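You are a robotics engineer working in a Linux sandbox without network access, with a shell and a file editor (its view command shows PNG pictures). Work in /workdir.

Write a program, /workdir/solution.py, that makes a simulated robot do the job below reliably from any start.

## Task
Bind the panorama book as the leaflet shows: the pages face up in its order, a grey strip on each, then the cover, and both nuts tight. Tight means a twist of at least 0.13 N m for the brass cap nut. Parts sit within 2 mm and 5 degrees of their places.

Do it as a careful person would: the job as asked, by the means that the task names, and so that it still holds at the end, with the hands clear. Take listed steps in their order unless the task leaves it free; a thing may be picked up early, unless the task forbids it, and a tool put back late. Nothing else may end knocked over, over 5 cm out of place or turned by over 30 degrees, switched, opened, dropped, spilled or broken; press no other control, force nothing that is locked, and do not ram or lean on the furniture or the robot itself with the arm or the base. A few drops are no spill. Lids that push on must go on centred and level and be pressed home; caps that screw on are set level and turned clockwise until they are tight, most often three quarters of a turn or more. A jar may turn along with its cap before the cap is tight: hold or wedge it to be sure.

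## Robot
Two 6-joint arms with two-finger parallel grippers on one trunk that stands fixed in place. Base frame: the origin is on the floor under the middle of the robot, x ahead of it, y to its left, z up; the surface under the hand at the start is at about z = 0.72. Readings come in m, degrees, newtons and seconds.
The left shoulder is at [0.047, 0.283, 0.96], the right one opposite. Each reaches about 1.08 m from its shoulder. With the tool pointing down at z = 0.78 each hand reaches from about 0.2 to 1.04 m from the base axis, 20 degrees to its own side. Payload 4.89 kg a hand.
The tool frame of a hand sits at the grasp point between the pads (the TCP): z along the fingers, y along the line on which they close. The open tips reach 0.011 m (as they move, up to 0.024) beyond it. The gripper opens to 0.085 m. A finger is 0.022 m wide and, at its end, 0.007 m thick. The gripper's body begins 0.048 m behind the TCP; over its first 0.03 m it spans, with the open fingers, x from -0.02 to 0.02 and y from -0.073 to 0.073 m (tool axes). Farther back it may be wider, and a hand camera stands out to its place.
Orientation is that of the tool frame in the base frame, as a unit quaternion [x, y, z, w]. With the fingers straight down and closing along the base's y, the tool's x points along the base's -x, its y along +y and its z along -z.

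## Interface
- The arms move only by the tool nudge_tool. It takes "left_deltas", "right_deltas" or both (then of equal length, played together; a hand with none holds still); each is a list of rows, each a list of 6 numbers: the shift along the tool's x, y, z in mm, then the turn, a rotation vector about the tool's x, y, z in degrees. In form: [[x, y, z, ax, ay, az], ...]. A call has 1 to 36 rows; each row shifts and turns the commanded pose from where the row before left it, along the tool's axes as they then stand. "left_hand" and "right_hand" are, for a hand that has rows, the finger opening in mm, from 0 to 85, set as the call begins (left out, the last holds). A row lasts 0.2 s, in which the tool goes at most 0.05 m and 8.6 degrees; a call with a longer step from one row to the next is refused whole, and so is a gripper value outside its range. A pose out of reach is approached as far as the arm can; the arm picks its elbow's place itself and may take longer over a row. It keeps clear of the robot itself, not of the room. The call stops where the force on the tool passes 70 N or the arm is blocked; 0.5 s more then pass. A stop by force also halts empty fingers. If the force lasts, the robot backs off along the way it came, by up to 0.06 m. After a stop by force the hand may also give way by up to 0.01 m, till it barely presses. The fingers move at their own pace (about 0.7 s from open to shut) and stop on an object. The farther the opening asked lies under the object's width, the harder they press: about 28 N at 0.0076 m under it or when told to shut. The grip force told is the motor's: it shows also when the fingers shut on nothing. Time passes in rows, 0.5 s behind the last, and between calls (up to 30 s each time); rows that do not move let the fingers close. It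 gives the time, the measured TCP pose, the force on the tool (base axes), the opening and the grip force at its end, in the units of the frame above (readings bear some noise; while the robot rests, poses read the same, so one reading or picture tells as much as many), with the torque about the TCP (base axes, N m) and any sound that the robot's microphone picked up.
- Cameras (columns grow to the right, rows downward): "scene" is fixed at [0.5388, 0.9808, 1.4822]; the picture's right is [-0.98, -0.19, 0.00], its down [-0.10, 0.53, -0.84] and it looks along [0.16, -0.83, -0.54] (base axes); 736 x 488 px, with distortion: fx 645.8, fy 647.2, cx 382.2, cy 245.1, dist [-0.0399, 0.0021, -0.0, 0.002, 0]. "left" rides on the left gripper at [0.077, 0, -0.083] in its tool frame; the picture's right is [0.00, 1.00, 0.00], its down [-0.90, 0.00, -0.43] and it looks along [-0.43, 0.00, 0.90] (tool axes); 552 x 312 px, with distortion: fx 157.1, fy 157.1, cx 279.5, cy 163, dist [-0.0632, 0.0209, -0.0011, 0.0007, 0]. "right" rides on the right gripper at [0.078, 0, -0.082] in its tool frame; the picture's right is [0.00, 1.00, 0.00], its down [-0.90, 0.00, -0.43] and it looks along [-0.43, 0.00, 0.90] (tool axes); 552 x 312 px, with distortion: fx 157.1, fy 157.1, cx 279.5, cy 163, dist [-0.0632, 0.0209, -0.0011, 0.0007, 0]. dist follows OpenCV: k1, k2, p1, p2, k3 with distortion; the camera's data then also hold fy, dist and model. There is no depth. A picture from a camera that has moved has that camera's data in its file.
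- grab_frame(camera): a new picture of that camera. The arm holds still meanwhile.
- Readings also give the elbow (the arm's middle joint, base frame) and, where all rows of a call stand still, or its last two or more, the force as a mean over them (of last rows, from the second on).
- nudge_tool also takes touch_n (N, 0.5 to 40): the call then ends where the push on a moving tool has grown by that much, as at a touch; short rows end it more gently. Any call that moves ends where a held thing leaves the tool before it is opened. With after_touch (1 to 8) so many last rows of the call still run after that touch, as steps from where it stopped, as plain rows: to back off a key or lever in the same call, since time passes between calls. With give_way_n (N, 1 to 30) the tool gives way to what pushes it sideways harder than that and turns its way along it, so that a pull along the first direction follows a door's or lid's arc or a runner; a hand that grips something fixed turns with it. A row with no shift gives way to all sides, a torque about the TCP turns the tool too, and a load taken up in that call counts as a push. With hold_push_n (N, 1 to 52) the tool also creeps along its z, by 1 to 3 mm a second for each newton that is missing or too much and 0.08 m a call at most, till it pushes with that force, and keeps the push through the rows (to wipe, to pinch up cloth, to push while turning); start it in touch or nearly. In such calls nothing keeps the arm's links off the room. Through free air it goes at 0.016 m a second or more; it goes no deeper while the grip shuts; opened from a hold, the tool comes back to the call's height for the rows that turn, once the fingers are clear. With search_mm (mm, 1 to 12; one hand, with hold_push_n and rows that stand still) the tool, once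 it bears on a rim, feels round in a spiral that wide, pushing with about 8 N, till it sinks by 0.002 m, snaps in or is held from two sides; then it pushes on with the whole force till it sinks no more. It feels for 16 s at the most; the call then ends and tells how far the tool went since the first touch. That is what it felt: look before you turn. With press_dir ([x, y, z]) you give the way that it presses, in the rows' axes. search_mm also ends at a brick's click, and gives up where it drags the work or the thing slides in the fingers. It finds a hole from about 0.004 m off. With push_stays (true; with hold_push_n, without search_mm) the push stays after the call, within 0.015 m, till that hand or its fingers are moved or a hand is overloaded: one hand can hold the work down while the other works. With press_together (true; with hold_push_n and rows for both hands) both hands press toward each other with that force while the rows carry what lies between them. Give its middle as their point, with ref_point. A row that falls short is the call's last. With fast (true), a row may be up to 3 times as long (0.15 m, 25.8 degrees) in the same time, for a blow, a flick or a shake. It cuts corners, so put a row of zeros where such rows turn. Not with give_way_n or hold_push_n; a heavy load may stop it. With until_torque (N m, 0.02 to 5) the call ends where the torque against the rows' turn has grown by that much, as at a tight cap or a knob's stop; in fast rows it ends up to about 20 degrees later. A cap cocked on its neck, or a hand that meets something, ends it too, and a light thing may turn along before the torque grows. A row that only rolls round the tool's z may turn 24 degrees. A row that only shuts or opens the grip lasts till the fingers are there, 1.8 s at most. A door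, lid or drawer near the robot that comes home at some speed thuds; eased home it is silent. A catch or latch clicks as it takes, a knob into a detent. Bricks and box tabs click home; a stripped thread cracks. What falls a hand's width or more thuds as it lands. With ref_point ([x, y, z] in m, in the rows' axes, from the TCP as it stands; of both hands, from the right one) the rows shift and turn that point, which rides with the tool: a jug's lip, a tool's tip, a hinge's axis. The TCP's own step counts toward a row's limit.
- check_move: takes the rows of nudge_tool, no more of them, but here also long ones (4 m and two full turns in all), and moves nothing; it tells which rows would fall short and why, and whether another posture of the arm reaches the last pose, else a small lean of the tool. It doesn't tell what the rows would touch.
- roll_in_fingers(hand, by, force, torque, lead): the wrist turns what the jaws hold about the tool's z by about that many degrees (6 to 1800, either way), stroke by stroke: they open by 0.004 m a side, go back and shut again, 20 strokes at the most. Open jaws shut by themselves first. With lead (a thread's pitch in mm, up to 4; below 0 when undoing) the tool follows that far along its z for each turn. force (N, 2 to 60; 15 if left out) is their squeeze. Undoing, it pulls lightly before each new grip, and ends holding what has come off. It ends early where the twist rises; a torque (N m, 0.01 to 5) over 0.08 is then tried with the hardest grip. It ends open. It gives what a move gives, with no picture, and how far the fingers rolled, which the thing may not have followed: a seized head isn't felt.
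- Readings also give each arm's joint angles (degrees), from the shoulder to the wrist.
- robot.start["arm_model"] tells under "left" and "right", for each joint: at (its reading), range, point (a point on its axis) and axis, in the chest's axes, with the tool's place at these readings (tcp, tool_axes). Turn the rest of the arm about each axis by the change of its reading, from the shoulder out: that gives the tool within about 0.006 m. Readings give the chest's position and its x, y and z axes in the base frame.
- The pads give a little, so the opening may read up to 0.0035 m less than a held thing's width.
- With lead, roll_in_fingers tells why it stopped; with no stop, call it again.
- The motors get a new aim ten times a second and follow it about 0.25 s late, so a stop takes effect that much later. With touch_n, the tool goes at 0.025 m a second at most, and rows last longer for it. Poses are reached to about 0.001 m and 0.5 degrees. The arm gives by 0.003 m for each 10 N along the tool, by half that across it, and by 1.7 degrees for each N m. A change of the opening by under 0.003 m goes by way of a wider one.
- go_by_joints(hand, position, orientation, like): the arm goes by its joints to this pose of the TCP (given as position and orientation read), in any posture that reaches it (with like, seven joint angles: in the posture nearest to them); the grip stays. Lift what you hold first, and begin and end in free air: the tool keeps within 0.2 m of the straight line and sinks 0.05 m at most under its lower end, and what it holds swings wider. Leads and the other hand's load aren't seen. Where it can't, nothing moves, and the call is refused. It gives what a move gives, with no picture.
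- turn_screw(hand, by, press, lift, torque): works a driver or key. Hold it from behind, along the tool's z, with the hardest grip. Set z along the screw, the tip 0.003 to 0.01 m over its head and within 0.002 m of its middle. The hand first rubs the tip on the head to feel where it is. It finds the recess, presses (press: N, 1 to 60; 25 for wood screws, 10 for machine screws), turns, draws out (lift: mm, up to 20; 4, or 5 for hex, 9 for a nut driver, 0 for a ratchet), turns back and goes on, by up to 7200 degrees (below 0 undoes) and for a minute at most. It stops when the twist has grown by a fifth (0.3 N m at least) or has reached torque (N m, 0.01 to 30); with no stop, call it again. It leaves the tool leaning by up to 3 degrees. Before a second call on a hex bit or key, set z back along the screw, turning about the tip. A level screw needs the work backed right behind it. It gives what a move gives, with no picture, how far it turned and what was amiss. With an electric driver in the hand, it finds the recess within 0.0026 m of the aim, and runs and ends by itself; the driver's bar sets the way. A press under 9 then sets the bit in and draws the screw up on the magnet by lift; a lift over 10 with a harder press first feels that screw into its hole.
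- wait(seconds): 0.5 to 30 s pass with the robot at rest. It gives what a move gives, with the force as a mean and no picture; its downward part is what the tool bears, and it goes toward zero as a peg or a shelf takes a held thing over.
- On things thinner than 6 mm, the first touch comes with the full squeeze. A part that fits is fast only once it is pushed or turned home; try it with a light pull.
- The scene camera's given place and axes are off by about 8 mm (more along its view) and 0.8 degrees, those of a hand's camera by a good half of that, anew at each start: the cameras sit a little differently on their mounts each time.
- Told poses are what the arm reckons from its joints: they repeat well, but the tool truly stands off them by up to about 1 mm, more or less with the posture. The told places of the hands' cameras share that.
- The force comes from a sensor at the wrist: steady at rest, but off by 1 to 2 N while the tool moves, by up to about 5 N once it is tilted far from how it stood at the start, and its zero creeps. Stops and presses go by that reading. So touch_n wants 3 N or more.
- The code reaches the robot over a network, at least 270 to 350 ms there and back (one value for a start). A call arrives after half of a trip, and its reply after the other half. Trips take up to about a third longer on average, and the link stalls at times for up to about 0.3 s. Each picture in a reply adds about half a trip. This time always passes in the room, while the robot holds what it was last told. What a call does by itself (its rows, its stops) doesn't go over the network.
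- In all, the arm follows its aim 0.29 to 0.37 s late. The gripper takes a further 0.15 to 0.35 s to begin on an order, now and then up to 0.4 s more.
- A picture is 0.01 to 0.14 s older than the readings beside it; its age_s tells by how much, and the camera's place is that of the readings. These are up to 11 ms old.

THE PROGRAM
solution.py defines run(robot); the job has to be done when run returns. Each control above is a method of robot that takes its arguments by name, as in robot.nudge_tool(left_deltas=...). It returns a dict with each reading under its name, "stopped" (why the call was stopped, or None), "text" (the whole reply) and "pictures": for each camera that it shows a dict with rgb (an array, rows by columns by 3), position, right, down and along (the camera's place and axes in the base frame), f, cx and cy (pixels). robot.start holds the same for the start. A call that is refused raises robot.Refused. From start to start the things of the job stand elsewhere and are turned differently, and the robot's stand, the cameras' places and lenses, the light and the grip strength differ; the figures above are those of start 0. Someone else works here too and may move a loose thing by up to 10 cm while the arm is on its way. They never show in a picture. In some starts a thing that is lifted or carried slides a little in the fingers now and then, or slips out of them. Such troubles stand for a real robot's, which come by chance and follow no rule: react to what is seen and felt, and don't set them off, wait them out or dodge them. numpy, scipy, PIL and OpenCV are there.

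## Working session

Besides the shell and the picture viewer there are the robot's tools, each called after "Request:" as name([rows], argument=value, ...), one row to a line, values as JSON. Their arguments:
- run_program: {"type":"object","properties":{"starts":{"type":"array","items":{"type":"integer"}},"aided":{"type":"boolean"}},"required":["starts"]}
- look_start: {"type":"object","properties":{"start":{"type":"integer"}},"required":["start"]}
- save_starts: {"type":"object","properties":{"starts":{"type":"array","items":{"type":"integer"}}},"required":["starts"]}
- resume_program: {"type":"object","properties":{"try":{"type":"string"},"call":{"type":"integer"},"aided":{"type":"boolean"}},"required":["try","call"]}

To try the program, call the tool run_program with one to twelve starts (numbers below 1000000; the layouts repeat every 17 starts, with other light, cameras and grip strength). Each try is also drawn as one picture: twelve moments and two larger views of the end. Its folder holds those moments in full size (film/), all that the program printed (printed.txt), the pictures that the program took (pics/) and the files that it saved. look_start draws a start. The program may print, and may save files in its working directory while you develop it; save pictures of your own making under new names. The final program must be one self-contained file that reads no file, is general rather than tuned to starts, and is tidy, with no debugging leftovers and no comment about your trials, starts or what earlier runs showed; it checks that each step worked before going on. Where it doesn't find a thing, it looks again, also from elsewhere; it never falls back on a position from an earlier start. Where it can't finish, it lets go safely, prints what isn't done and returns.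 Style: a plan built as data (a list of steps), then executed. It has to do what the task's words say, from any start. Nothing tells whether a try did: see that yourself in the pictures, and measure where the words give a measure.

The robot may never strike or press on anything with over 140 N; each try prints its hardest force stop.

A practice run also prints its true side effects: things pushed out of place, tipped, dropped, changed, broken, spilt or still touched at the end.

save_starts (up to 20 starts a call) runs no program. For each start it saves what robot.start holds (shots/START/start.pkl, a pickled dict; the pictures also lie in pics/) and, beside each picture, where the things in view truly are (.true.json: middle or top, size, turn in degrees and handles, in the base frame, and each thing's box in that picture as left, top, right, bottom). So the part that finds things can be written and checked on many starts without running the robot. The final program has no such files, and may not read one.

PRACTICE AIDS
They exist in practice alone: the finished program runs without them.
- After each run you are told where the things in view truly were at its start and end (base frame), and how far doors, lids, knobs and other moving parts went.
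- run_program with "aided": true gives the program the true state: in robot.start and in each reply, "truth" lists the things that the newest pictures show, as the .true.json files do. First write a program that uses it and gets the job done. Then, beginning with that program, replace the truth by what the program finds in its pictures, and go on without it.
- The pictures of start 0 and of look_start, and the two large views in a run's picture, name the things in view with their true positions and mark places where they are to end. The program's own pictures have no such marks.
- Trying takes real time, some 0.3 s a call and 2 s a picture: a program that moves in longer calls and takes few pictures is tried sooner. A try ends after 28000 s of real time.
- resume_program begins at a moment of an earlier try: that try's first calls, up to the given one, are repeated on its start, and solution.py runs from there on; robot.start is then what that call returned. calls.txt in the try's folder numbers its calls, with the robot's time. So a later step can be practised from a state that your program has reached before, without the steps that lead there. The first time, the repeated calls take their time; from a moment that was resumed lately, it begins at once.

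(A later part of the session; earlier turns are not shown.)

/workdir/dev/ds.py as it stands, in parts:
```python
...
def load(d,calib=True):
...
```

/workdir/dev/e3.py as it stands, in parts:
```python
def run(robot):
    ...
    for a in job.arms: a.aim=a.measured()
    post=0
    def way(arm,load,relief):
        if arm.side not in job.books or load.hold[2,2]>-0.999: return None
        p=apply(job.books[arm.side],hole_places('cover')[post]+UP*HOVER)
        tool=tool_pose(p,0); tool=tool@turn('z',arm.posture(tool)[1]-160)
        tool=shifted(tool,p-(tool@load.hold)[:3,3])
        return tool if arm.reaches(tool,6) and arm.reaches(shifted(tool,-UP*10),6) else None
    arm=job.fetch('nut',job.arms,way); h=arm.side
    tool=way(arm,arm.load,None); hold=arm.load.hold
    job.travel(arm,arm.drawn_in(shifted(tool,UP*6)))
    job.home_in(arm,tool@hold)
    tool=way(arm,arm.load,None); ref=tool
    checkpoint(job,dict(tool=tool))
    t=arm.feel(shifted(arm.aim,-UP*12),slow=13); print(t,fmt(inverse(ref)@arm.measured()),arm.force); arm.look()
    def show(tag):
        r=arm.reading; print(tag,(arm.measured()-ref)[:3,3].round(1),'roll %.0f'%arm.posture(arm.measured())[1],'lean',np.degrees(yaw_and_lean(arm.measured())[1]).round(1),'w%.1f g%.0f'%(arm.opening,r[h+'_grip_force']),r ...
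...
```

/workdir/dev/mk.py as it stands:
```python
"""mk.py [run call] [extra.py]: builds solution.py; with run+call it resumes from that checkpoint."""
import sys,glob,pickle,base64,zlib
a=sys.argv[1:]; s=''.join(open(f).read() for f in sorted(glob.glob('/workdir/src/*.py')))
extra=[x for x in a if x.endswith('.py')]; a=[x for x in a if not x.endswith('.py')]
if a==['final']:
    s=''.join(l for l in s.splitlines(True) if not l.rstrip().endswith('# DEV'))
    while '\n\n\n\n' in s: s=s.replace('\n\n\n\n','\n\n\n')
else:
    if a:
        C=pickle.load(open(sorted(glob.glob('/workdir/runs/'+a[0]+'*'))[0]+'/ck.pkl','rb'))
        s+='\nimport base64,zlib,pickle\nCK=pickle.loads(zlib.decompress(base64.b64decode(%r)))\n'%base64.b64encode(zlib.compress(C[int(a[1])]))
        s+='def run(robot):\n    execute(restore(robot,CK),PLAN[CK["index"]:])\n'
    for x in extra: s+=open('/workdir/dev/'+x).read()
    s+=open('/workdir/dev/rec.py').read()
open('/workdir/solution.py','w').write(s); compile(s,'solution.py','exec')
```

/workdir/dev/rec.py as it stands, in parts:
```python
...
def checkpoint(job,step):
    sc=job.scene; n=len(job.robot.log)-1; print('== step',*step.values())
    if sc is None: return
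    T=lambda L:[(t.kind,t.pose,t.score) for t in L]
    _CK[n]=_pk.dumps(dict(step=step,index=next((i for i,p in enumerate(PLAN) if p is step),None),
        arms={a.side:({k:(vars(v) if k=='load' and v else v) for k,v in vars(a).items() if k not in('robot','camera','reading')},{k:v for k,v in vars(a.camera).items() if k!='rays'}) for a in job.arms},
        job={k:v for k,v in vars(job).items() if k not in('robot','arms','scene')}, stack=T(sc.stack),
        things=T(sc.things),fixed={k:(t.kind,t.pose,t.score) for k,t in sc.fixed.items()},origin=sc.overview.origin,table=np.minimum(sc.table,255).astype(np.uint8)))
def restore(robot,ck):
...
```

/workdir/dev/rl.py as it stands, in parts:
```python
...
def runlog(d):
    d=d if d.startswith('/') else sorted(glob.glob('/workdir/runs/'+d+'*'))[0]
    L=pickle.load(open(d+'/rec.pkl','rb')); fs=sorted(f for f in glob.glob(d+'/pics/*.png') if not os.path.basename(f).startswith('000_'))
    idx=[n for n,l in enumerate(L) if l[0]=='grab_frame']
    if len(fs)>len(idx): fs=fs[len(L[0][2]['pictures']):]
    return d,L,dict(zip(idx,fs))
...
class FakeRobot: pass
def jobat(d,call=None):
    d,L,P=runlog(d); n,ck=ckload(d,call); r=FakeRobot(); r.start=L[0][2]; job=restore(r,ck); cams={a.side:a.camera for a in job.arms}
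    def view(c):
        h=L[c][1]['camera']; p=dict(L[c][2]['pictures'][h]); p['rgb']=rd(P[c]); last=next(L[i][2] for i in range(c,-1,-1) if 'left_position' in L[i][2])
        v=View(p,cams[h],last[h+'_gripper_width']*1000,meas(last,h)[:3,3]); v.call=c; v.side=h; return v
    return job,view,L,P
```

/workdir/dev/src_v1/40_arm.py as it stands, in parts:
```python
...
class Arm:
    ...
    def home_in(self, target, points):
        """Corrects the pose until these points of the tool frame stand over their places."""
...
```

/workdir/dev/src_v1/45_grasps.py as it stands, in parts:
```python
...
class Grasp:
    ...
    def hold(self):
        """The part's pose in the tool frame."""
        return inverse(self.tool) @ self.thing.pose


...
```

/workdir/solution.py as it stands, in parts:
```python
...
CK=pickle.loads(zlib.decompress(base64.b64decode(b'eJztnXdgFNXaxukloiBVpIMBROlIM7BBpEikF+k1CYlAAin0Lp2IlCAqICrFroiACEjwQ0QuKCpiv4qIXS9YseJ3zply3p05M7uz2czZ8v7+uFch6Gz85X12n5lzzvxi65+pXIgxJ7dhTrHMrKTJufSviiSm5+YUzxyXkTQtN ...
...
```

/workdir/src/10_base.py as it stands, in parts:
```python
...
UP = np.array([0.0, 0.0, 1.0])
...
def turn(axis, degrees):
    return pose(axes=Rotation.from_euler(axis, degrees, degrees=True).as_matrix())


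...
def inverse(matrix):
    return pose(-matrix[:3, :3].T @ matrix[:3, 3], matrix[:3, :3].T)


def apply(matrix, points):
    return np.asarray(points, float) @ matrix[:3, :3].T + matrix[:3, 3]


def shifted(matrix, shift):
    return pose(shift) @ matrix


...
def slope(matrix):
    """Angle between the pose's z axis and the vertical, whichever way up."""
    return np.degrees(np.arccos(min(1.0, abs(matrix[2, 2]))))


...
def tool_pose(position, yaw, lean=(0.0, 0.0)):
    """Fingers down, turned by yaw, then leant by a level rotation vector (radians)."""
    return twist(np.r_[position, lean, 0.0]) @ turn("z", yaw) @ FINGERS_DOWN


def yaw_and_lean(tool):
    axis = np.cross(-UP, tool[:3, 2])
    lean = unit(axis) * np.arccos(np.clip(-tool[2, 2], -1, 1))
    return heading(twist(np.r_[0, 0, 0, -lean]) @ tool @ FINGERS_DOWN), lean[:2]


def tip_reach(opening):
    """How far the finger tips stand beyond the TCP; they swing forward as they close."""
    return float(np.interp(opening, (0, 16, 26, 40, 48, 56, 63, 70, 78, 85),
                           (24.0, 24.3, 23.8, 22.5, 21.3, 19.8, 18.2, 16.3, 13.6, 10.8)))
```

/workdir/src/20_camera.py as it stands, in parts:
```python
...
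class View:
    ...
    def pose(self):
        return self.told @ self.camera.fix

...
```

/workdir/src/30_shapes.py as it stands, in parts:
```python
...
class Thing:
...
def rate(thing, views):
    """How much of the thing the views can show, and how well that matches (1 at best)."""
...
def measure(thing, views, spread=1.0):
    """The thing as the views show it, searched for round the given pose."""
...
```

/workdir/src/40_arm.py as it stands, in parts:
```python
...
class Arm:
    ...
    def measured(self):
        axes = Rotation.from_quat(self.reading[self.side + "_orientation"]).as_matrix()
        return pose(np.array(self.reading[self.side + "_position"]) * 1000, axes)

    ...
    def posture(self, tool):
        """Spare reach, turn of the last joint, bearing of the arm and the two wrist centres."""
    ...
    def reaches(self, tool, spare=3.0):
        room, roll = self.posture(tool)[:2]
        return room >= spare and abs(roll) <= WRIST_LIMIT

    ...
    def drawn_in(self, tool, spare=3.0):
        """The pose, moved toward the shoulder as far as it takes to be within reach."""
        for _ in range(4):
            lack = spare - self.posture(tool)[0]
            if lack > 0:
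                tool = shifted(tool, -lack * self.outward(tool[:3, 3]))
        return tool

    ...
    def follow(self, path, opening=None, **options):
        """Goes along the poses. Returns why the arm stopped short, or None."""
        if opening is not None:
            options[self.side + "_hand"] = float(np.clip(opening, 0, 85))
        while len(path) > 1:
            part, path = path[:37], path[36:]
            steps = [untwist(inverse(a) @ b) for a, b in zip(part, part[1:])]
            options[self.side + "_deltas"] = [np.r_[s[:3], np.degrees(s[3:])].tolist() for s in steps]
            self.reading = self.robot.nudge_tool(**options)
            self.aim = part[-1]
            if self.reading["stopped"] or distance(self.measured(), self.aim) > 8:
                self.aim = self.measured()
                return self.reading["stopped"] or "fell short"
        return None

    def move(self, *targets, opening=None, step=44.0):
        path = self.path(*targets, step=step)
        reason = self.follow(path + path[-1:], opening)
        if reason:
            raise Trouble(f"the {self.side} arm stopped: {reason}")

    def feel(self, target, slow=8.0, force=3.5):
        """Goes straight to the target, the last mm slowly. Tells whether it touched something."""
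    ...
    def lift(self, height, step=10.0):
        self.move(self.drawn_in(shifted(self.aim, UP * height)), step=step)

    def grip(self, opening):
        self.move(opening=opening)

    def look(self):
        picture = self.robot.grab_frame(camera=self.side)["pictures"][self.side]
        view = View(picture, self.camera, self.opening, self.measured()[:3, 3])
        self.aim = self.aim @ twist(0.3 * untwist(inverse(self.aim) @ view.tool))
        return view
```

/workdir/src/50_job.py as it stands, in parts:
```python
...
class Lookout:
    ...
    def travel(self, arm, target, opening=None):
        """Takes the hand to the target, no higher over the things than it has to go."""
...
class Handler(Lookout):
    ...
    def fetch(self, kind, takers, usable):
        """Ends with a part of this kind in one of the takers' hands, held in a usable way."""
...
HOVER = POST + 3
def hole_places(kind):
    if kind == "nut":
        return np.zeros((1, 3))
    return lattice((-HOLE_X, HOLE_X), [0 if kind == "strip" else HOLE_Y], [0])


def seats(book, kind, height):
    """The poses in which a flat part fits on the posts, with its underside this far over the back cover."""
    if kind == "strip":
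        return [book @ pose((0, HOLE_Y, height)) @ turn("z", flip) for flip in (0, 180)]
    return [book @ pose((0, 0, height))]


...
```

Request:
resume_program(try="013_start2", call=378, aided=true)

```text
start 2: the program ran to its end; ended at 768 s after 0 calls; force stops 0; side effects: none; picture: runs/014_start2/film.png
truly, at the start (base frame, m): red album page middle [0.877, 0.312, 0.74], turned 2.0 degrees; spacer strip middle [0.694, 0.055, 0.739], turned -3.0 degrees; yellow album page middle [0.677, -0.109, 0.742], turned -23.0 degrees; spacer strip middle [0.691, 0.008, 0.739], turned -3.0 degrees; green album page middle [0.661, 0.27, 0.74], turned -96.0 degrees; spacer strip middle [0.907, 0.163, 0.722], turned 94.0 degrees; blue album page middle [0.884, -0.307, 0.74], turned 76.0 degrees; spacer strip middle [0.685, -0.084, 0.739], turned -8.0 degrees; purple album page middle [0.748, 0.261, 0.74], turned -96.0 degrees; spacer strip middle [0.917, -0.016, 0.722], turned 76.0 degrees; front album cover middle [0.697, -0.283, 0.735], turned 176.0 degrees; brass cap nut middle [0.861, 0.132, 0.726], turned -73.0 degrees; brass cap nut middle [0.935, 0.108, 0.726], turned 54.0 degrees; cover rest middle [0.771, -0.287, 0.728], turned -108.0 degrees; page rest middle [0.748, 0.261, 0.728], turned -96.0 degrees; strip rest middle [0.688, -0.039, 0.728], turned -3.0 degrees
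truly, at the end (base frame, m): red album page middle [0.84, 0.0, 0.744], turned -90.0 degrees; spacer strip middle [0.86, 0.0, 0.745], turned -90.0 degrees; yellow album page middle [0.84, -0.001, 0.749], turned -90.0 degrees; spacer strip middle [0.86, -0.001, 0.761], turned -90.0 degrees; green album page middle [0.84, 0.0, 0.754], turned -90.0 degrees; spacer strip middle [0.86, -0.001, 0.75], turned 90.0 degrees; blue album page middle [0.84, -0.001, 0.76], turned -90.0 degrees; spacer strip middle [0.86, 0.0, 0.755], turned 90.0 degrees; purple album page middle [0.84, 0.0, 0.765], turned -90.0 degrees; spacer strip middle [0.86, -0.001, 0.766], turned 90.0 degrees; front album cover middle [0.84, -0.001, 0.77], turned -90.0 degrees; brass cap nut middle [0.861, 0.132, 0.726], turned -73.0 degrees; brass cap nut middle [0.935, 0.108, 0.726], turned 54.0 degrees; back album cover middle [0.84, -0.001, 0.757], turned -90.0 degrees; strip rest middle [0.688, -0.039, 0.728], turned -3.0 degrees; cover rest middle [0.771, -0.287, 0.728], turned -108.0 degrees
oves
    if direct or not best:
       ^^^^^^
ValueError: The truth value of an array with more than one element is ambiguous. Use a.any() or a.all()
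 real 1 cpu 1
```

```bash
cd /workdir; sed -i "s/arm=job.fetch('nut',job.arms,way)/arm=job.fetch('nut',job.arms,lambda *a: way(*a) is not None)/" dev/e3.py; python3 dev/mk.py 013_start2 378 e3.py
```

```text
(no output)
```

Request:
resume_program(try="013_start2", call=378, aided=true)

```text
start 2: the program ran to its end; ended at 902 s after 52 calls; force stops 0; side effects: none; picture: runs/015_start2/film.png
truly, at the start (base frame, m): red album page middle [0.877, 0.312, 0.74], turned 2.0 degrees; spacer strip middle [0.694, 0.055, 0.739], turned -3.0 degrees; yellow album page middle [0.677, -0.109, 0.742], turned -23.0 degrees; spacer strip middle [0.691, 0.008, 0.739], turned -3.0 degrees; green album page middle [0.661, 0.27, 0.74], turned -96.0 degrees; spacer strip middle [0.907, 0.163, 0.722], turned 94.0 degrees; blue album page middle [0.884, -0.307, 0.74], turned 76.0 degrees; spacer strip middle [0.685, -0.084, 0.739], turned -8.0 degrees; purple album page middle [0.748, 0.261, 0.74], turned -96.0 degrees; spacer strip middle [0.917, -0.016, 0.722], turned 76.0 degrees; front album cover middle [0.697, -0.283, 0.735], turned 176.0 degrees; brass cap nut middle [0.861, 0.132, 0.726], turned -73.0 degrees; brass cap nut middle [0.935, 0.108, 0.726], turned 54.0 degrees; cover rest middle [0.771, -0.287, 0.728], turned -108.0 degrees; page rest middle [0.748, 0.261, 0.728], turned -96.0 degrees; strip rest middle [0.688, -0.039, 0.728], turned -3.0 degrees
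truly, at the end (base frame, m): red album page middle [0.839, 0.0, 0.744], turned -90.0 degrees; yellow album page middle [0.839, -0.001, 0.749], turned -90.0 degrees; green album page middle [0.839, 0.0, 0.755], turned -90.0 degrees; blue album page middle [0.839, 0.0, 0.76], turned -90.0 degrees; purple album page middle [0.839, 0.0, 0.766], turned -90.0 degrees; front album cover middle [0.84, 0.0, 0.77], turned -90.0 degrees; brass cap nut middle [0.86, 0.044, 0.78], turned -23.0 degrees; brass cap nut middle [0.935, 0.108, 0.726], turned 54.0 degrees; back album cover middle [0.84, -0.001, 0.757], turned -90.0 degrees; strip rest middle [0.688, -0.039, 0.728], turned -3.0 degrees; page rest middle [0.748, 0.261, 0.728], turned -96.0 degrees; album leaflet middle [1.12, -0.035, 0.853], turned -92.0 degrees; cover rest middle [0.771, -0.287, 0.728], turned -108.0 degrees
8, -38.9]
right_elbow: [0.0529, -0.4048, 1.3849]
chest position: [-0.0, 0.0002, 0.96]
chest axes: [[1.0, 0.0, 0.0], [0.0, 1.0, 0.0], [0.0, 0.0, 1.0]]
 real 551 cpu 3
```

```bash
cd /workdir; d=$(ls -d runs/015* | head -1); cut -c1-220 $d/out.txt
```

```text
[0]   moves [('nut', 131, 'l', 'g', -0.2), ('nut', 108, 'l', 'g', 6.2), ('nut', 131, 'r', 'g', 6.8), ('nut', 108, 'r', 'g', 10.8)]
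[5] inspect l nut [861. 132. 726.] -> [([861.2, 131.6, 725.8], 0, 0.99)]
[5]   moves [('nut', 131, 'l', 'g', -1.2), ('nut', 108, 'l', 'g', 6.2), ('nut', 131, 'r', 'g', 6.8), ('nut', 108, 'r', 'g', 10.8)]
[5] pick nut left (861.2 131.6 720.0 | 0.0 0.0 0.0) 0.99 cost 0.0 w 18/28 False (-0.0 0.0 27.2 | 0.0 -0.0 0.0)
[7]   last look (-0.3 0.0 0.0 | 0.0 0.0 0.0) 1.00 0.98
[9]   feel False (-0.7 -0.0 0.5 | -0.1 0.1 0.0) growth 0.6
[11]   grip 17.6 18.7 (-0.7 -0.0 0.4 | -0.1 0.1 0.0) [-0.4  0.5  0.1]
[13]     held (-0.4 -0.0 0.0 | 0.0 0.0 0.0) (-0.5 0.0 -0.0 | 0.0 0.0 0.0) met 5 5 0.96
[15]     held (0.1 0.0 0.0 | 0.0 0.0 0.0) (0.1 -0.0 0.0 | 0.0 0.0 0.0) met 5 5 0.97
[15]     home [[-0.4, 0.4, 6.1]]
[17]     held (0.1 -0.1 0.0 | 0.0 0.0 0.0) (0.1 -0.3 0.0 | 0.0 0.0 0.0) met 5 5 0.95
[17]     home [[-0.3, 0.3, 0.1]]
[19]     held (0.2 0.1 0.0 | 0.0 0.0 0.0) (0.2 -0.1 0.0 | 0.0 0.0 0.0) met 5 5 0.94
[19]     home [[0.3, -0.0, -0.3]]
[19] == step [[  0.8   -0.59   0.   859.22]
 [ -0.59  -0.8    0.    44.69]
 [  0.    -0.    -1.   809.76]
 [  0.     0.     0.     1.  ]]
[20] True (0.6 -0.5 4.9 | -0.1 -0.1 -0.2) [-0.3  0.5  0.7]
[22] 0.0 [ 1.6  0.  -5.3] roll 56 lean [0.1 0. ] w17.6 g19 [-2.8, 0.5, 3.2] [-0.07, 0.06, 0.02] None None
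[23] 0.1 [ 1.6 -0.1 -5.7] roll -48 lean [ 0.2 -0.3] w17.6 g18 [-2.6, 3.0, 4.1] [-0.05, -0.01, -0.01] None None
[24] 0.2 [ 0.9 -0.4 -6.3] roll -152 lean [-0.2 -0.3] w17.6 g18 [-0.2, 0.9, 3.7] [-0.04, -0.03, 0.02] None None
[25]  open [ 0.7 -0.3 -8. ] roll -152 lean [-0.2 -0.3] w26.9 g0 [0.3, 0.5, -0.1] [-0.07, 0.04, -0.01] None None
[28] [('brass cap nut', [0.86, 0.044, 0.783], 117.0, 0), ('brass cap nut', [0.935, 0.108, 0.726], 54.0, 0)]
[28] == step [[  0.8   -0.59   0.   859.55]
 [ -0.59  -0.8    0.    44.34]
 [  0.    -0.    -1.   803.5 ]
 [  0.     0.     0.     1.  ]]
[29]  shut [ 0.4 -0.3 -8. ] roll 160 lean [ 0.2 -0.1] w17.9 g20 [0.9, 2.5, 0.3] [0.01, -0.02, 0.0] None None
[30] 1.0 [ 0.8 -0.1 -8.4] roll 56 lean [-0.3 -0.1] w17.9 g20 [1.8, 2.2, 3.2] [-0.04, -0.02, 0.02] None None
[31] 1.1 [ 0.9 -0.5 -8.6] roll -48 lean [-0.4  0.1] w17.9 g19 [-0.8, 1.3, 3.9] [-0.02, -0.05, 0.02] None None
[32] 1.2 [ 0.6 -0.4 -9. ] roll -152 lean [-0.2 -0. ] w17.9 g19 [-0.4, 1.9, 4.2] [-0.04, 0.01, 0.02] None None
[33]  open [ 0.6 -0.4 -9. ] roll -152 lean [-0.2  0.1] w27.2 g0 [-0.1, 0.4, -0.2] [-0.05, -0.02, 0.0] None None
[36] [('brass cap nut', [0.86, 0.044, 0.782], 166.0, 0), ('brass cap nut', [0.935, 0.108, 0.726], 54.0, 0)]
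[36] == step [[  0.8   -0.59   0.   859.55]
 [ -0.59  -0.8    0.    44.34]
 [  0.    -0.    -1.   800.8 ]
 [  0.     0.     0.     1.  ]]
[37]  shut [  0.5  -0.2 -11.7] roll 160 lean [ 0. -0.] w17.6 g18 [0.9, 2.8, 0.5] [-0.01, -0.01, -0.02] None None
[38] 2.0 [  0.9  -0.2 -12.1] roll 56 lean [-0.2 -0.2] w17.6 g18 [-1.0, 1.9, 3.1] [-0.03, -0.03, 0.02] None None
[39] 2.1 [  1.2  -0.4 -12.6] roll -48 lean [-0.  -0.3] w17.6 g18 [-0.7, 2.2, 3.8] [-0.05, 0.03, 0.02] None None
[40] 2.2 [  1.2  -0.3 -13. ] roll -152 lean [-0.3 -0.1] w17.6 g18 [-1.1, 1.9, 5.3] [0.04, 0.03, 0.02] None None
[41]  open [  1.2  -0.3 -13. ] roll -152 lean [-0.2 -0.3] w26.9 g0 [0.2, 0.2, -0.2] [-0.02, 0.02, -0.01] None None
[44] [('brass cap nut', [0.86, 0.044, 0.781], -147.0, 0), ('brass cap nut', [0.935, 0.108, 0.726], 54.0, 0)]
[44] == step [[  0.8   -0.59   0.   859.55]
 [ -0.59  -0.8    0.    44.34]
 [  0.    -0.    -1.   796.8 ]
 [  0.     0.     0.     1.  ]]
[45]  shut [  0.4  -0.1 -13.3] roll 160 lean [0.  0.1] w17.6 g19 [0.2, 1.6, 6.0] [-0.04, -0.07, 0.0] None None
[46] 3.0 [  0.5  -0.4 -13.3] roll 56 lean [-0.   0.1] w17.6 g20 [1.1, 0.5, 5.4] [-0.03, 0.03, 0.14] None None
[47] 3.1 [  0.4  -0.3 -13.2] roll -48 lean [ 0.  -0.2] w17.6 g20 [1.5, 0.1, 5.5] [-0.02, 0.15, 0.17] None None
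[48] 3.2 [  0.1  -0.2 -12.5] roll -80 lean [0.1 0.1] w17.6 g20 [0.8, 1.2, 0.9] [-0.07, 0.07, -0.12] stopped in row 5 (left hand): the torque grew by the amount asked; the commanded pose is now the measured one None
[49] wait [  0.1  -0.3 -12.4] roll -80 lean [0.1 0.1] w17.6 g19 [-0.9, 1.2, -0.5] [0.01, 0.02, -0.06] None None
[49] ation: [-0.001, 1.0, 0.002, 0.001]
right_wrist_force: [0.2, 0.6, -0.5]
right_mean force: [0.18, 0.63, -0.39]
right_ft_torque: [-0.09, 0.06, 0.0]
right_gripper_width: 0.0851
right_grip_force: 0.1
right_joint angles: [-38.8, -2.0, 0.0, 110.4, 108.2, 89.8, -38.9]
right_elbow: [0.0529, -0.4048, 1.3849]
chest position: [-0.0, 0.0002, 0.96]
chest axes: [[1.0, 0.0, 0.0], [0.0, 1.0, 0.0], [0.0, 0.0, 1.0]]
```

```bash
cd /workdir; cat > dev/e3.py <<'EOF'

def run(robot):
    job=restore(robot,CK)
    for a in job.arms: a.aim=a.measured()
    post=0
    def way(arm,load,relief):
        if arm.side not in job.books or load.hold[2,2]>-0.999: return None
        p=apply(job.books[arm.side],hole_places('cover')[post]+UP*HOVER)
        tool=tool_pose(p,0); tool=tool@turn('z',arm.posture(tool)[1]-160)
        tool=shifted(tool,p-(tool@load.hold)[:3,3])
        return tool if arm.reaches(tool,6) and arm.reaches(shifted(tool,-UP*10),6) else None
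    arm=job.fetch('nut',job.arms,lambda *a: way(*a) is not None); h=arm.side
    tool=way(arm,arm.load,None); hold=arm.load.hold
    job.travel(arm,arm.drawn_in(shifted(tool,UP*6)))
    job.home_in(arm,tool@hold)
    p=apply(job.books[h],hole_places('cover')[post]); ref=tool_pose(p+UP*(job.scene.level+tip_reach(18)),0); ref=ref@turn('z',arm.posture(ref)[1]-160)
    t=arm.feel(shifted(arm.aim,-UP*12),slow=13)
    def show(tag):
        r=arm.reading; print(tag,(arm.measured()-ref)[:3,3].round(1),'roll %.1f'%arm.posture(arm.measured())[1],'lean',np.degrees(yaw_and_lean(arm.measured())[1]).round(1),'w%.1f g%.0f'%(arm.opening,r[h+'_grip_force']),r[h+'_wrist_force'],r[h+'_ft_torque'],(r['stopped'] or '')[:50],r.get('sound'),'t%.0f real %.0f'%(r['t'],_tm.time()%10000))
    def roll(deg,step,**o):
        n=int(np.ceil(abs(deg)/step)); return arm.follow([arm.aim@turn('z',deg*k/n) for k in range(n+1)],**o)
    show('touch')
    c=pose((arm.aim@arm.load.hold)[:3,3]); why=arm.follow([c@turn('z',-8.4*i)@inverse(c)@arm.aim for i in range(37)],hold_push_n=4,until_torque=0.1); show('first')
    arm.load=None
    def regrip(w):
        arm.grip(27)
        roll(arm.posture(arm.measured())[1]-160,23); arm.aim=arm.measured(); show(' back')
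        arm.move(shifted(ref,UP*4)); v=arm.look()
        print([(t['centre'],t['yaw'],t['tilt']) for t in robot.log[-1][2].get('truth',[]) if 'nut' in t['name']][:1],(v.tool-ref)[:3,3].round(1))
        checkpoint(job,dict(ref=ref))
        arm.grip(w); show(' shut')
    for stroke in range(9):
        regrip(14.5)
        why=roll(320,23,until_torque=0.08); show('stroke %d'%stroke)
        if why: break
    regrip(0)
    for i in range(8):
        roll(6,2); show('slow')
        if arm.reading[h+'_ft_torque'][2]>0.2: break
    regrip(0)
    roll(60,2,until_torque=0.2); show('until')
    arm.grip(27); arm.lift(30); arm.look()
    print([(t['centre'],t['yaw'],t['tilt']) for t in robot.log[-1][2].get('truth',[]) if 'nut' in t['name']])
EOF
sed -i 's/options\[self.side + "_deltas"\] = \[np.r_\[s\[:3\], np.degrees(s\[3:\])\].tolist() for s in steps\]/options[self.side + "_deltas"] = [np.r_[s[:3], np.degrees(s[3:])].round(4).tolist() for s in steps]/' src/40_arm.py; grep -n "round(4)" src/40_arm.py; python3 dev/mk.py 013_start2 378 e3.py
```

```text
96:            options[self.side + "_deltas"] = [np.r_[s[:3], np.degrees(s[3:])].round(4).tolist() for s in steps]
```

Request:
resume_program(try="013_start2", call=378, aided=true)

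```text
start 2: the program ran to its end; ended at 919 s after 75 calls; force stops 0; side effects: none; picture: runs/016_start2/film.png
truly, at the start (base frame, m): red album page middle [0.877, 0.312, 0.74], turned 2.0 degrees; spacer strip middle [0.694, 0.055, 0.739], turned -3.0 degrees; yellow album page middle [0.677, -0.109, 0.742], turned -23.0 degrees; spacer strip middle [0.691, 0.008, 0.739], turned -3.0 degrees; green album page middle [0.661, 0.27, 0.74], turned -96.0 degrees; spacer strip middle [0.907, 0.163, 0.722], turned 94.0 degrees; blue album page middle [0.884, -0.307, 0.74], turned 76.0 degrees; spacer strip middle [0.685, -0.084, 0.739], turned -8.0 degrees; purple album page middle [0.748, 0.261, 0.74], turned -96.0 degrees; spacer strip middle [0.917, -0.016, 0.722], turned 76.0 degrees; front album cover middle [0.697, -0.283, 0.735], turned 176.0 degrees; brass cap nut middle [0.861, 0.132, 0.726], turned -73.0 degrees; brass cap nut middle [0.935, 0.108, 0.726], turned 54.0 degrees; cover rest middle [0.771, -0.287, 0.728], turned -108.0 degrees; page rest middle [0.748, 0.261, 0.728], turned -96.0 degrees; strip rest middle [0.688, -0.039, 0.728], turned -3.0 degrees
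truly, at the end (base frame, m): red album page middle [0.84, -0.001, 0.744], turned -90.0 degrees; spacer strip middle [0.86, -0.001, 0.745], turned -90.0 degrees; yellow album page middle [0.84, -0.001, 0.749], turned -90.0 degrees; spacer strip middle [0.86, -0.001, 0.761], turned -91.0 degrees; green album page middle [0.84, 0.0, 0.755], turned -90.0 degrees; spacer strip middle [0.86, -0.001, 0.75], turned 90.0 degrees; blue album page middle [0.84, 0.0, 0.76], turned -90.0 degrees; spacer strip middle [0.86, 0.0, 0.756], turned 90.0 degrees; purple album page middle [0.84, 0.0, 0.766], turned -90.0 degrees; spacer strip middle [0.86, 0.0, 0.766], turned 90.0 degrees; front album cover middle [0.84, 0.0, 0.77], turned -91.0 degrees; brass cap nut middle [0.86, 0.044, 0.778], turned 159.0 degrees; brass cap nut middle [0.935, 0.108, 0.726], turned 54.0 degrees; back album cover middle [0.84, -0.001, 0.757], turned -90.0 degrees; strip rest middle [0.688, -0.039, 0.728], turned -3.0 degrees; album leaflet middle [1.12, -0.035, 0.853], turned -92.0 degrees
.14] stopped in row 3 (left hand): the torque grew by t None t915 real 8501
[75] [([0.86, 0.044, 0.778], 159.0, 0), ([0.935, 0.108, 0.726], 54.0, 0)]
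 real 373 cpu 3
```

```bash
cd /workdir; d=$(ls -d runs/016* | head -1); cut -c1-200 $d/out.txt | grep -v -e '^ \[' -e '== step' | tail -n +12
```

```text
[17]     home [[0.1, -0.0, 0.4]]
[18] touch [0.1 0.9 8.3] roll 160.4 lean [ 0.1 -0.3] w17.6 g18 [0.0, 0.7, 0.9] [-0.1, -0.06, 0.02] stopped in row 10 (left hand): the force on the to None t806 real 8164
[19] first [0.1 0.7 7.5] roll -142.2 lean [ 0.2 -0.4] w17.6 g19 [1.4, 1.7, 2.6] [-0.05, 0.0, 0.01]  None t814 real 8198
[21]  back [-0.1  0.4  5.9] roll 160.0 lean [ 0.1 -0. ] w26.9 g0 [-0.5, 0.1, 0.0] [-0.02, -0.08, -0.01]  None t820 real 8205
[23] [([0.86, 0.045, 0.783], 127.0, 0)] [-0.6  0.1  3.5]
[24]  shut [-0.   0.5  3.8] roll 160.0 lean [ 0.1 -0. ] w17.6 g11 [0.2, 0.6, 0.1] [-0.06, 0.0, 0.0]  None t823 real 8209
[25] stroke 0 [0.3 0.2 3.4] roll -160.0 lean [ 0.  -0.3] w17.6 g10 [0.1, 0.3, 0.1] [-0.04, -0.02, 0.01]  None t827 real 8236
[27]  back [-0.2 -0.   3.6] roll 159.7 lean [0.  0.1] w27.2 g0 [0.2, 0.4, -0.2] [-0.06, 0.02, 0.0]  None t833 real 8245
[29] [([0.86, 0.044, 0.782], 168.0, 0)] [-0.6 -0.2  3.8]
[30]  shut [-0.   0.1  3.9] roll 160.2 lean [ 0.1 -0.3] w17.9 g12 [-0.3, 0.5, 0.2] [-0.05, -0.08, 0.0]  None t836 real 8251
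[31] stroke 1 [ 0.1 -0.1  3.9] roll -159.9 lean [ 0.1 -0.3] w17.9 g13 [-0.3, 0.4, -0.4] [0.0, -0.07, 0.02]  None t840 real 8278
[33]  back [-0.1 -0.2  4.1] roll 160.1 lean [ 0.2 -0.1] w27.2 g0 [0.2, 0.2, 0.0] [-0.03, 0.02, 0.0]  None t845 real 8287
[35] [([0.86, 0.044, 0.781], -152.0, 0)] [-0.2 -0.3  3.9]
[36]  shut [ 0.1 -0.   4.3] roll 160.0 lean [-0.2 -0.3] w17.9 g11 [0.7, 1.0, 0.4] [-0.06, -0.01, 0.0]  None t849 real 8294
[37] stroke 2 [-0.   0.1  3.6] roll -160.1 lean [-0.1 -0. ] w17.9 g12 [-0.2, -0.1, -0.1] [-0.02, -0.06, 0.01]  None t853 real 8322
[39]  back [-0.1 -0.   4.3] roll 160.1 lean [-0.  -0.1] w27.5 g0 [-0.3, 0.5, -0.1] [-0.07, -0.05, 0.0]  None t858 real 8332
[41] [([0.86, 0.044, 0.78], -112.0, 0)] [-0.5 -0.3  4.2]
[42]  shut [-0.1  0.1  4.2] roll 160.0 lean [-0.  -0.1] w17.6 g10 [0.2, 0.6, -0.2] [-0.03, -0.03, 0.0]  None t862 real 8339
[43] stroke 3 [ 0.4 -0.   3.3] roll -160.0 lean [ 0.  -0.1] w17.6 g10 [-0.2, 0.4, -0.1] [-0.07, -0.04, 0.03]  None t866 real 8371
[45]  back [ 0.8 -0.   3.6] roll 160.2 lean [0.  0.1] w27.2 g0 [0.1, 0.4, 0.2] [-0.05, 0.01, -0.01]  None t871 real 8380
[47] [([0.86, 0.044, 0.779], -72.0, 0)] [-0.9  0.3  4. ]
[48]  shut [-0.2  0.5  4.1] roll 159.5 lean [-0.3 -0. ] w17.9 g12 [0.3, 0.3, 0.7] [-0.06, -0.05, -0.02]  None t875 real 8388
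[49] stroke 4 [-0.1  0.4  3.5] roll -160.1 lean [ 0.  -0.2] w17.9 g12 [-0.3, 0.1, 0.2] [0.02, -0.05, 0.02]  None t878 real 8416
[51]  back [-0.1  0.2  3.7] roll 159.8 lean [-0.  -0.1] w27.2 g0 [-0.2, 0.4, 0.0] [-0.06, -0.04, 0.0]  None t884 real 8426
[53] [([0.86, 0.045, 0.778], -32.0, 0)] [-0.7 -0.   4.4]
[54]  shut [-0.3  0.5  4.4] roll 160.2 lean [-0.  -0.1] w17.9 g11 [0.4, 1.1, -0.4] [-0.04, -0.04, 0.01]  None t887 real 8433
[55] stroke 5 [0.5 0.2 4. ] roll -32.5 lean [-0.2  0.2] w17.9 g12 [-1.1, 0.0, -0.8] [-0.05, -0.1, -0.02] stopped in row 10 (left hand): the torque grew by  None t890 real 8450
[57]  back [0.2 0.3 3.7] roll 160.0 lean [-0.2  0.1] w27.2 g0 [-0.4, 0.2, -0.2] [-0.03, -0.08, 0.0]  None t894 real 8456
[59] [([0.86, 0.045, 0.778], -180.0, 0)] [-0.5  0.2  4.7]
[60]  shut [-0.   0.4  4.9] roll 160.1 lean [0.3 0.1] w17.6 g38 [0.0, 0.5, -0.5] [0.01, -0.03, -0.01]  None t898 real 8460
[61] slow [0.3 0.2 4.9] roll 154.6 lean [0.3 0.1] w17.6 g38 [0.2, 0.4, -0.2] [-0.07, -0.07, 0.13]  None t900 real 8465
[62] slow [0.5 0.3 4.8] roll 148.5 lean [0.3 0.1] w17.6 g38 [-0.5, 0.6, -0.1] [-0.04, -0.07, 0.13]  None t901 real 8469
[63] slow [0.5 0.4 4.8] roll 142.4 lean [0.3 0.1] w17.9 g38 [-0.3, 0.3, -0.4] [-0.01, -0.06, 0.15]  None t903 real 8474
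[64] slow [0.7 0.3 4.6] roll 136.4 lean [0.3 0.1] w17.9 g38 [-0.5, 0.0, -0.4] [0.02, -0.09, 0.19]  None t904 real 8479
[65] slow [0.7 0.4 4.6] roll 130.8 lean [0.3 0.1] w17.9 g38 [-0.2, 0.6, -0.5] [-0.06, -0.06, 0.18]  None t906 real 8484
[66] slow [0.4 0.6 4.7] roll 124.5 lean [ 0.3 -0. ] w17.6 g38 [2.0, 1.8, 0.6] [-0.07, -0.18, 0.22]  None t908 real 8489
[68]  back [-0.   0.5  4.2] roll 159.7 lean [0.3 0. ] w26.9 g0 [-0.2, 0.4, -0.2] [-0.06, -0.04, 0.0]  None t910 real 8493
[70] [([0.86, 0.044, 0.778], 159.0, 0)] [-0.1 -0.8  4.1]
[71]  shut [ 0.7 -0.1  3.9] roll 160.1 lean [-0.1 -0.2] w17.6 g38 [0.0, 2.1, 0.2] [-0.09, -0.06, 0.01]  None t914 real 8497
[72] until [ 0.7 -0.   3.9] roll 158.9 lean [-0.2 -0.2] w17.6 g38 [-0.7, 1.2, -0.1] [-0.04, -0.05, -0.14] stopped in row 3 (left hand): the torque grew by t None t915 real 8501
[75] [([0.86, 0.044, 0.778], 159.0, 0), ([0.935, 0.108, 0.726], 54.0, 0)]
```

```bash
cd /workdir/dev; cat > t20.py <<'EOF'
from rl import *
import re
for run in sys.argv[1:]:
    d,L,P=runlog(run); txt=open(d+'/out.txt').read().split('\n')
    for i,l in enumerate(txt):
        if 'seated' in l:
            c=int(l[1:l.index(']')]); j=next((x for x in txt[i:] if ' inspect ' in x),None)
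            if not j: continue
            kind=j.split()[3]; job,view,_,_=jobat(run,c); vs=[view(n) for n in sorted(P) if n>c][:2]; h=vs[0].side
            best=None
            for seat in seats(job.books[h],kind,job.scene.level)[:1]:
                t=measure(Thing(kind,seat),vs,0.5); e=np.abs(apply(t.pose,hole_places(kind))-apply(seat,hole_places(kind))).max(0)
                low=Thing(kind,seat); prev='' 
                print(run,c,h[0],kind,job.scene.level,'seat %.2f fit %.2f'%(rate(low,vs)[1],t.score),e.round(1),'tilt %.0f'%slope(t.pose))
    print('tz',np.mean([l[2][h+'_ft_torque'][2] for l in L if 'left_ft_torque' in l[2] for h in('left','right')]).round(3),np.std([l[2][h+'_ft_torque'][2] for l in L if 'left_ft_torque' in l[2] for h in('left','right')]).round(3))
EOF
python3 t20.py 013_start2 013_start11 013_start6 013_start3
```

```text
013_start2 71 l red 0 seat 0.89 fit 0.89 [0.2 0.6 0.2] tilt 0
013_start2 98 l strip 2.0 seat 0.89 fit 0.86 [0.2 1.1 0.9] tilt 3
013_start2 137 r yellow 5.5 seat 0.90 fit 0.91 [0.7 0.2 0.4] tilt 1
013_start2 164 l strip 7.5 seat 0.88 fit 0.87 [0.5 0.5 0.9] tilt 2
013_start2 189 l green 11.0 seat 0.90 fit 0.90 [0.7 0.9 0.1] tilt 0
013_start2 220 r strip 13.0 seat 0.75 fit 0.73 [0.4 0.1 1. ] tilt 1
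013_start2 253 r blue 16.5 seat 0.91 fit 0.92 [0.8 0.2 0.5] tilt 0
013_start2 290 l strip 18.5 seat 0.87 fit 0.87 [0.2 0.  0.1] tilt 2
013_start2 315 l purple 22.0 seat 0.90 fit 0.90 [0.6 0.6 0.1] tilt 0
013_start2 342 r strip 24.0 seat 0.76 fit 0.76 [1.4 0.2 1.5] tilt 2
013_start2 372 r cover 27.5 seat 1.18 fit 1.18 [0.4 0.9 0.4] tilt 1
tz 0.004 0.016
013_start11 84 l red 0 seat 0.90 fit 0.91 [0.5 0.6 0.6] tilt 0
013_start11 112 l strip 2.0 seat 0.82 fit 0.83 [0.3 0.3 0.5] tilt 8
013_start11 140 r yellow 5.5 seat 0.89 fit 0.91 [0.5 0.9 0.8] tilt 1
013_start11 171 l strip 7.5 seat 0.84 fit 0.82 [0.7 0.2 0.7] tilt 2
013_start11 209 r green 11.0 seat 0.93 fit 0.94 [0.8 0.4 1.3] tilt 1
013_start11 234 r strip 13.0 seat 0.76 fit 0.75 [0.3 0.3 0.8] tilt 3
013_start11 259 r blue 16.5 seat 0.93 fit 0.93 [0.  0.2 1. ] tilt 1
013_start11 340 r strip 18.5 seat 0.73 fit 0.71 [2.5 0.3 0.6] tilt 4
tz 0.005 0.013
013_start6 84 l red 0 seat 0.91 fit 0.90 [0.1 0.5 0.1] tilt 0
013_start6 115 l strip 2.0 seat 0.83 fit 0.85 [0.7 0.5 0.3] tilt 0
013_start6 157 r yellow 5.5 seat 0.91 fit 0.92 [0.6 0.2 0.5] tilt 1
013_start6 184 r strip 7.5 seat 0.74 fit 0.75 [0.7 0.2 1.2] tilt 1
013_start6 246 l green 11.0 seat 0.89 fit 0.89 [0.1 0.2 0.2] tilt 0
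013_start6 276 l strip 13.0 seat 0.87 fit 0.86 [0.8 0.5 0.6] tilt 0
tz 0.0 0.015
013_start3 81 l red 0 seat 0.87 fit 0.87 [0.6 0.7 0.6] tilt 0
013_start3 121 r strip 2.0 seat 0.63 fit 0.64 [0.3 0.  0.4] tilt 1
013_start3 152 r yellow 5.5 seat 0.87 fit 0.90 [1.  0.2 0.6] tilt 1
013_start3 192 l strip 7.5 seat 0.79 fit 0.80 [0.9 1.8 1.2] tilt 2
013_start3 226 l strip 7.5 seat 0.82 fit 0.86 [0.3 1.4 3.9] tilt 1
013_start3 262 l strip 7.5 seat 0.83 fit 0.85 [0.8 0.5 3.2] tilt 0
013_start3 295 l green 11.0 seat 0.88 fit 0.90 [0.6 1.4 4.3] tilt 5
013_start3 319 l green 11.0 seat 0.87 fit 0.90 [1.1 0.7 4.6] tilt 5
013_start3 347 l green 11.0 seat 0.88 fit 0.90 [0.8 0.9 4.3] tilt 5
013_start3 371 l green 11.0 seat 0.88 fit 0.89 [0.2 1.  4.5] tilt 5
013_start3 399 l green 11.0 seat 0.88 fit 0.89 [0.1 1.3 4.3] tilt 5
013_start3 462 r green 11.0 seat 0.93 fit 0.93 [0.7 1.  4.7] tilt 5
013_start3 494 r green 11.0 seat 0.93 fit 0.93 [0.2 0.1 4.5] tilt 5
tz -0.008 0.022
```

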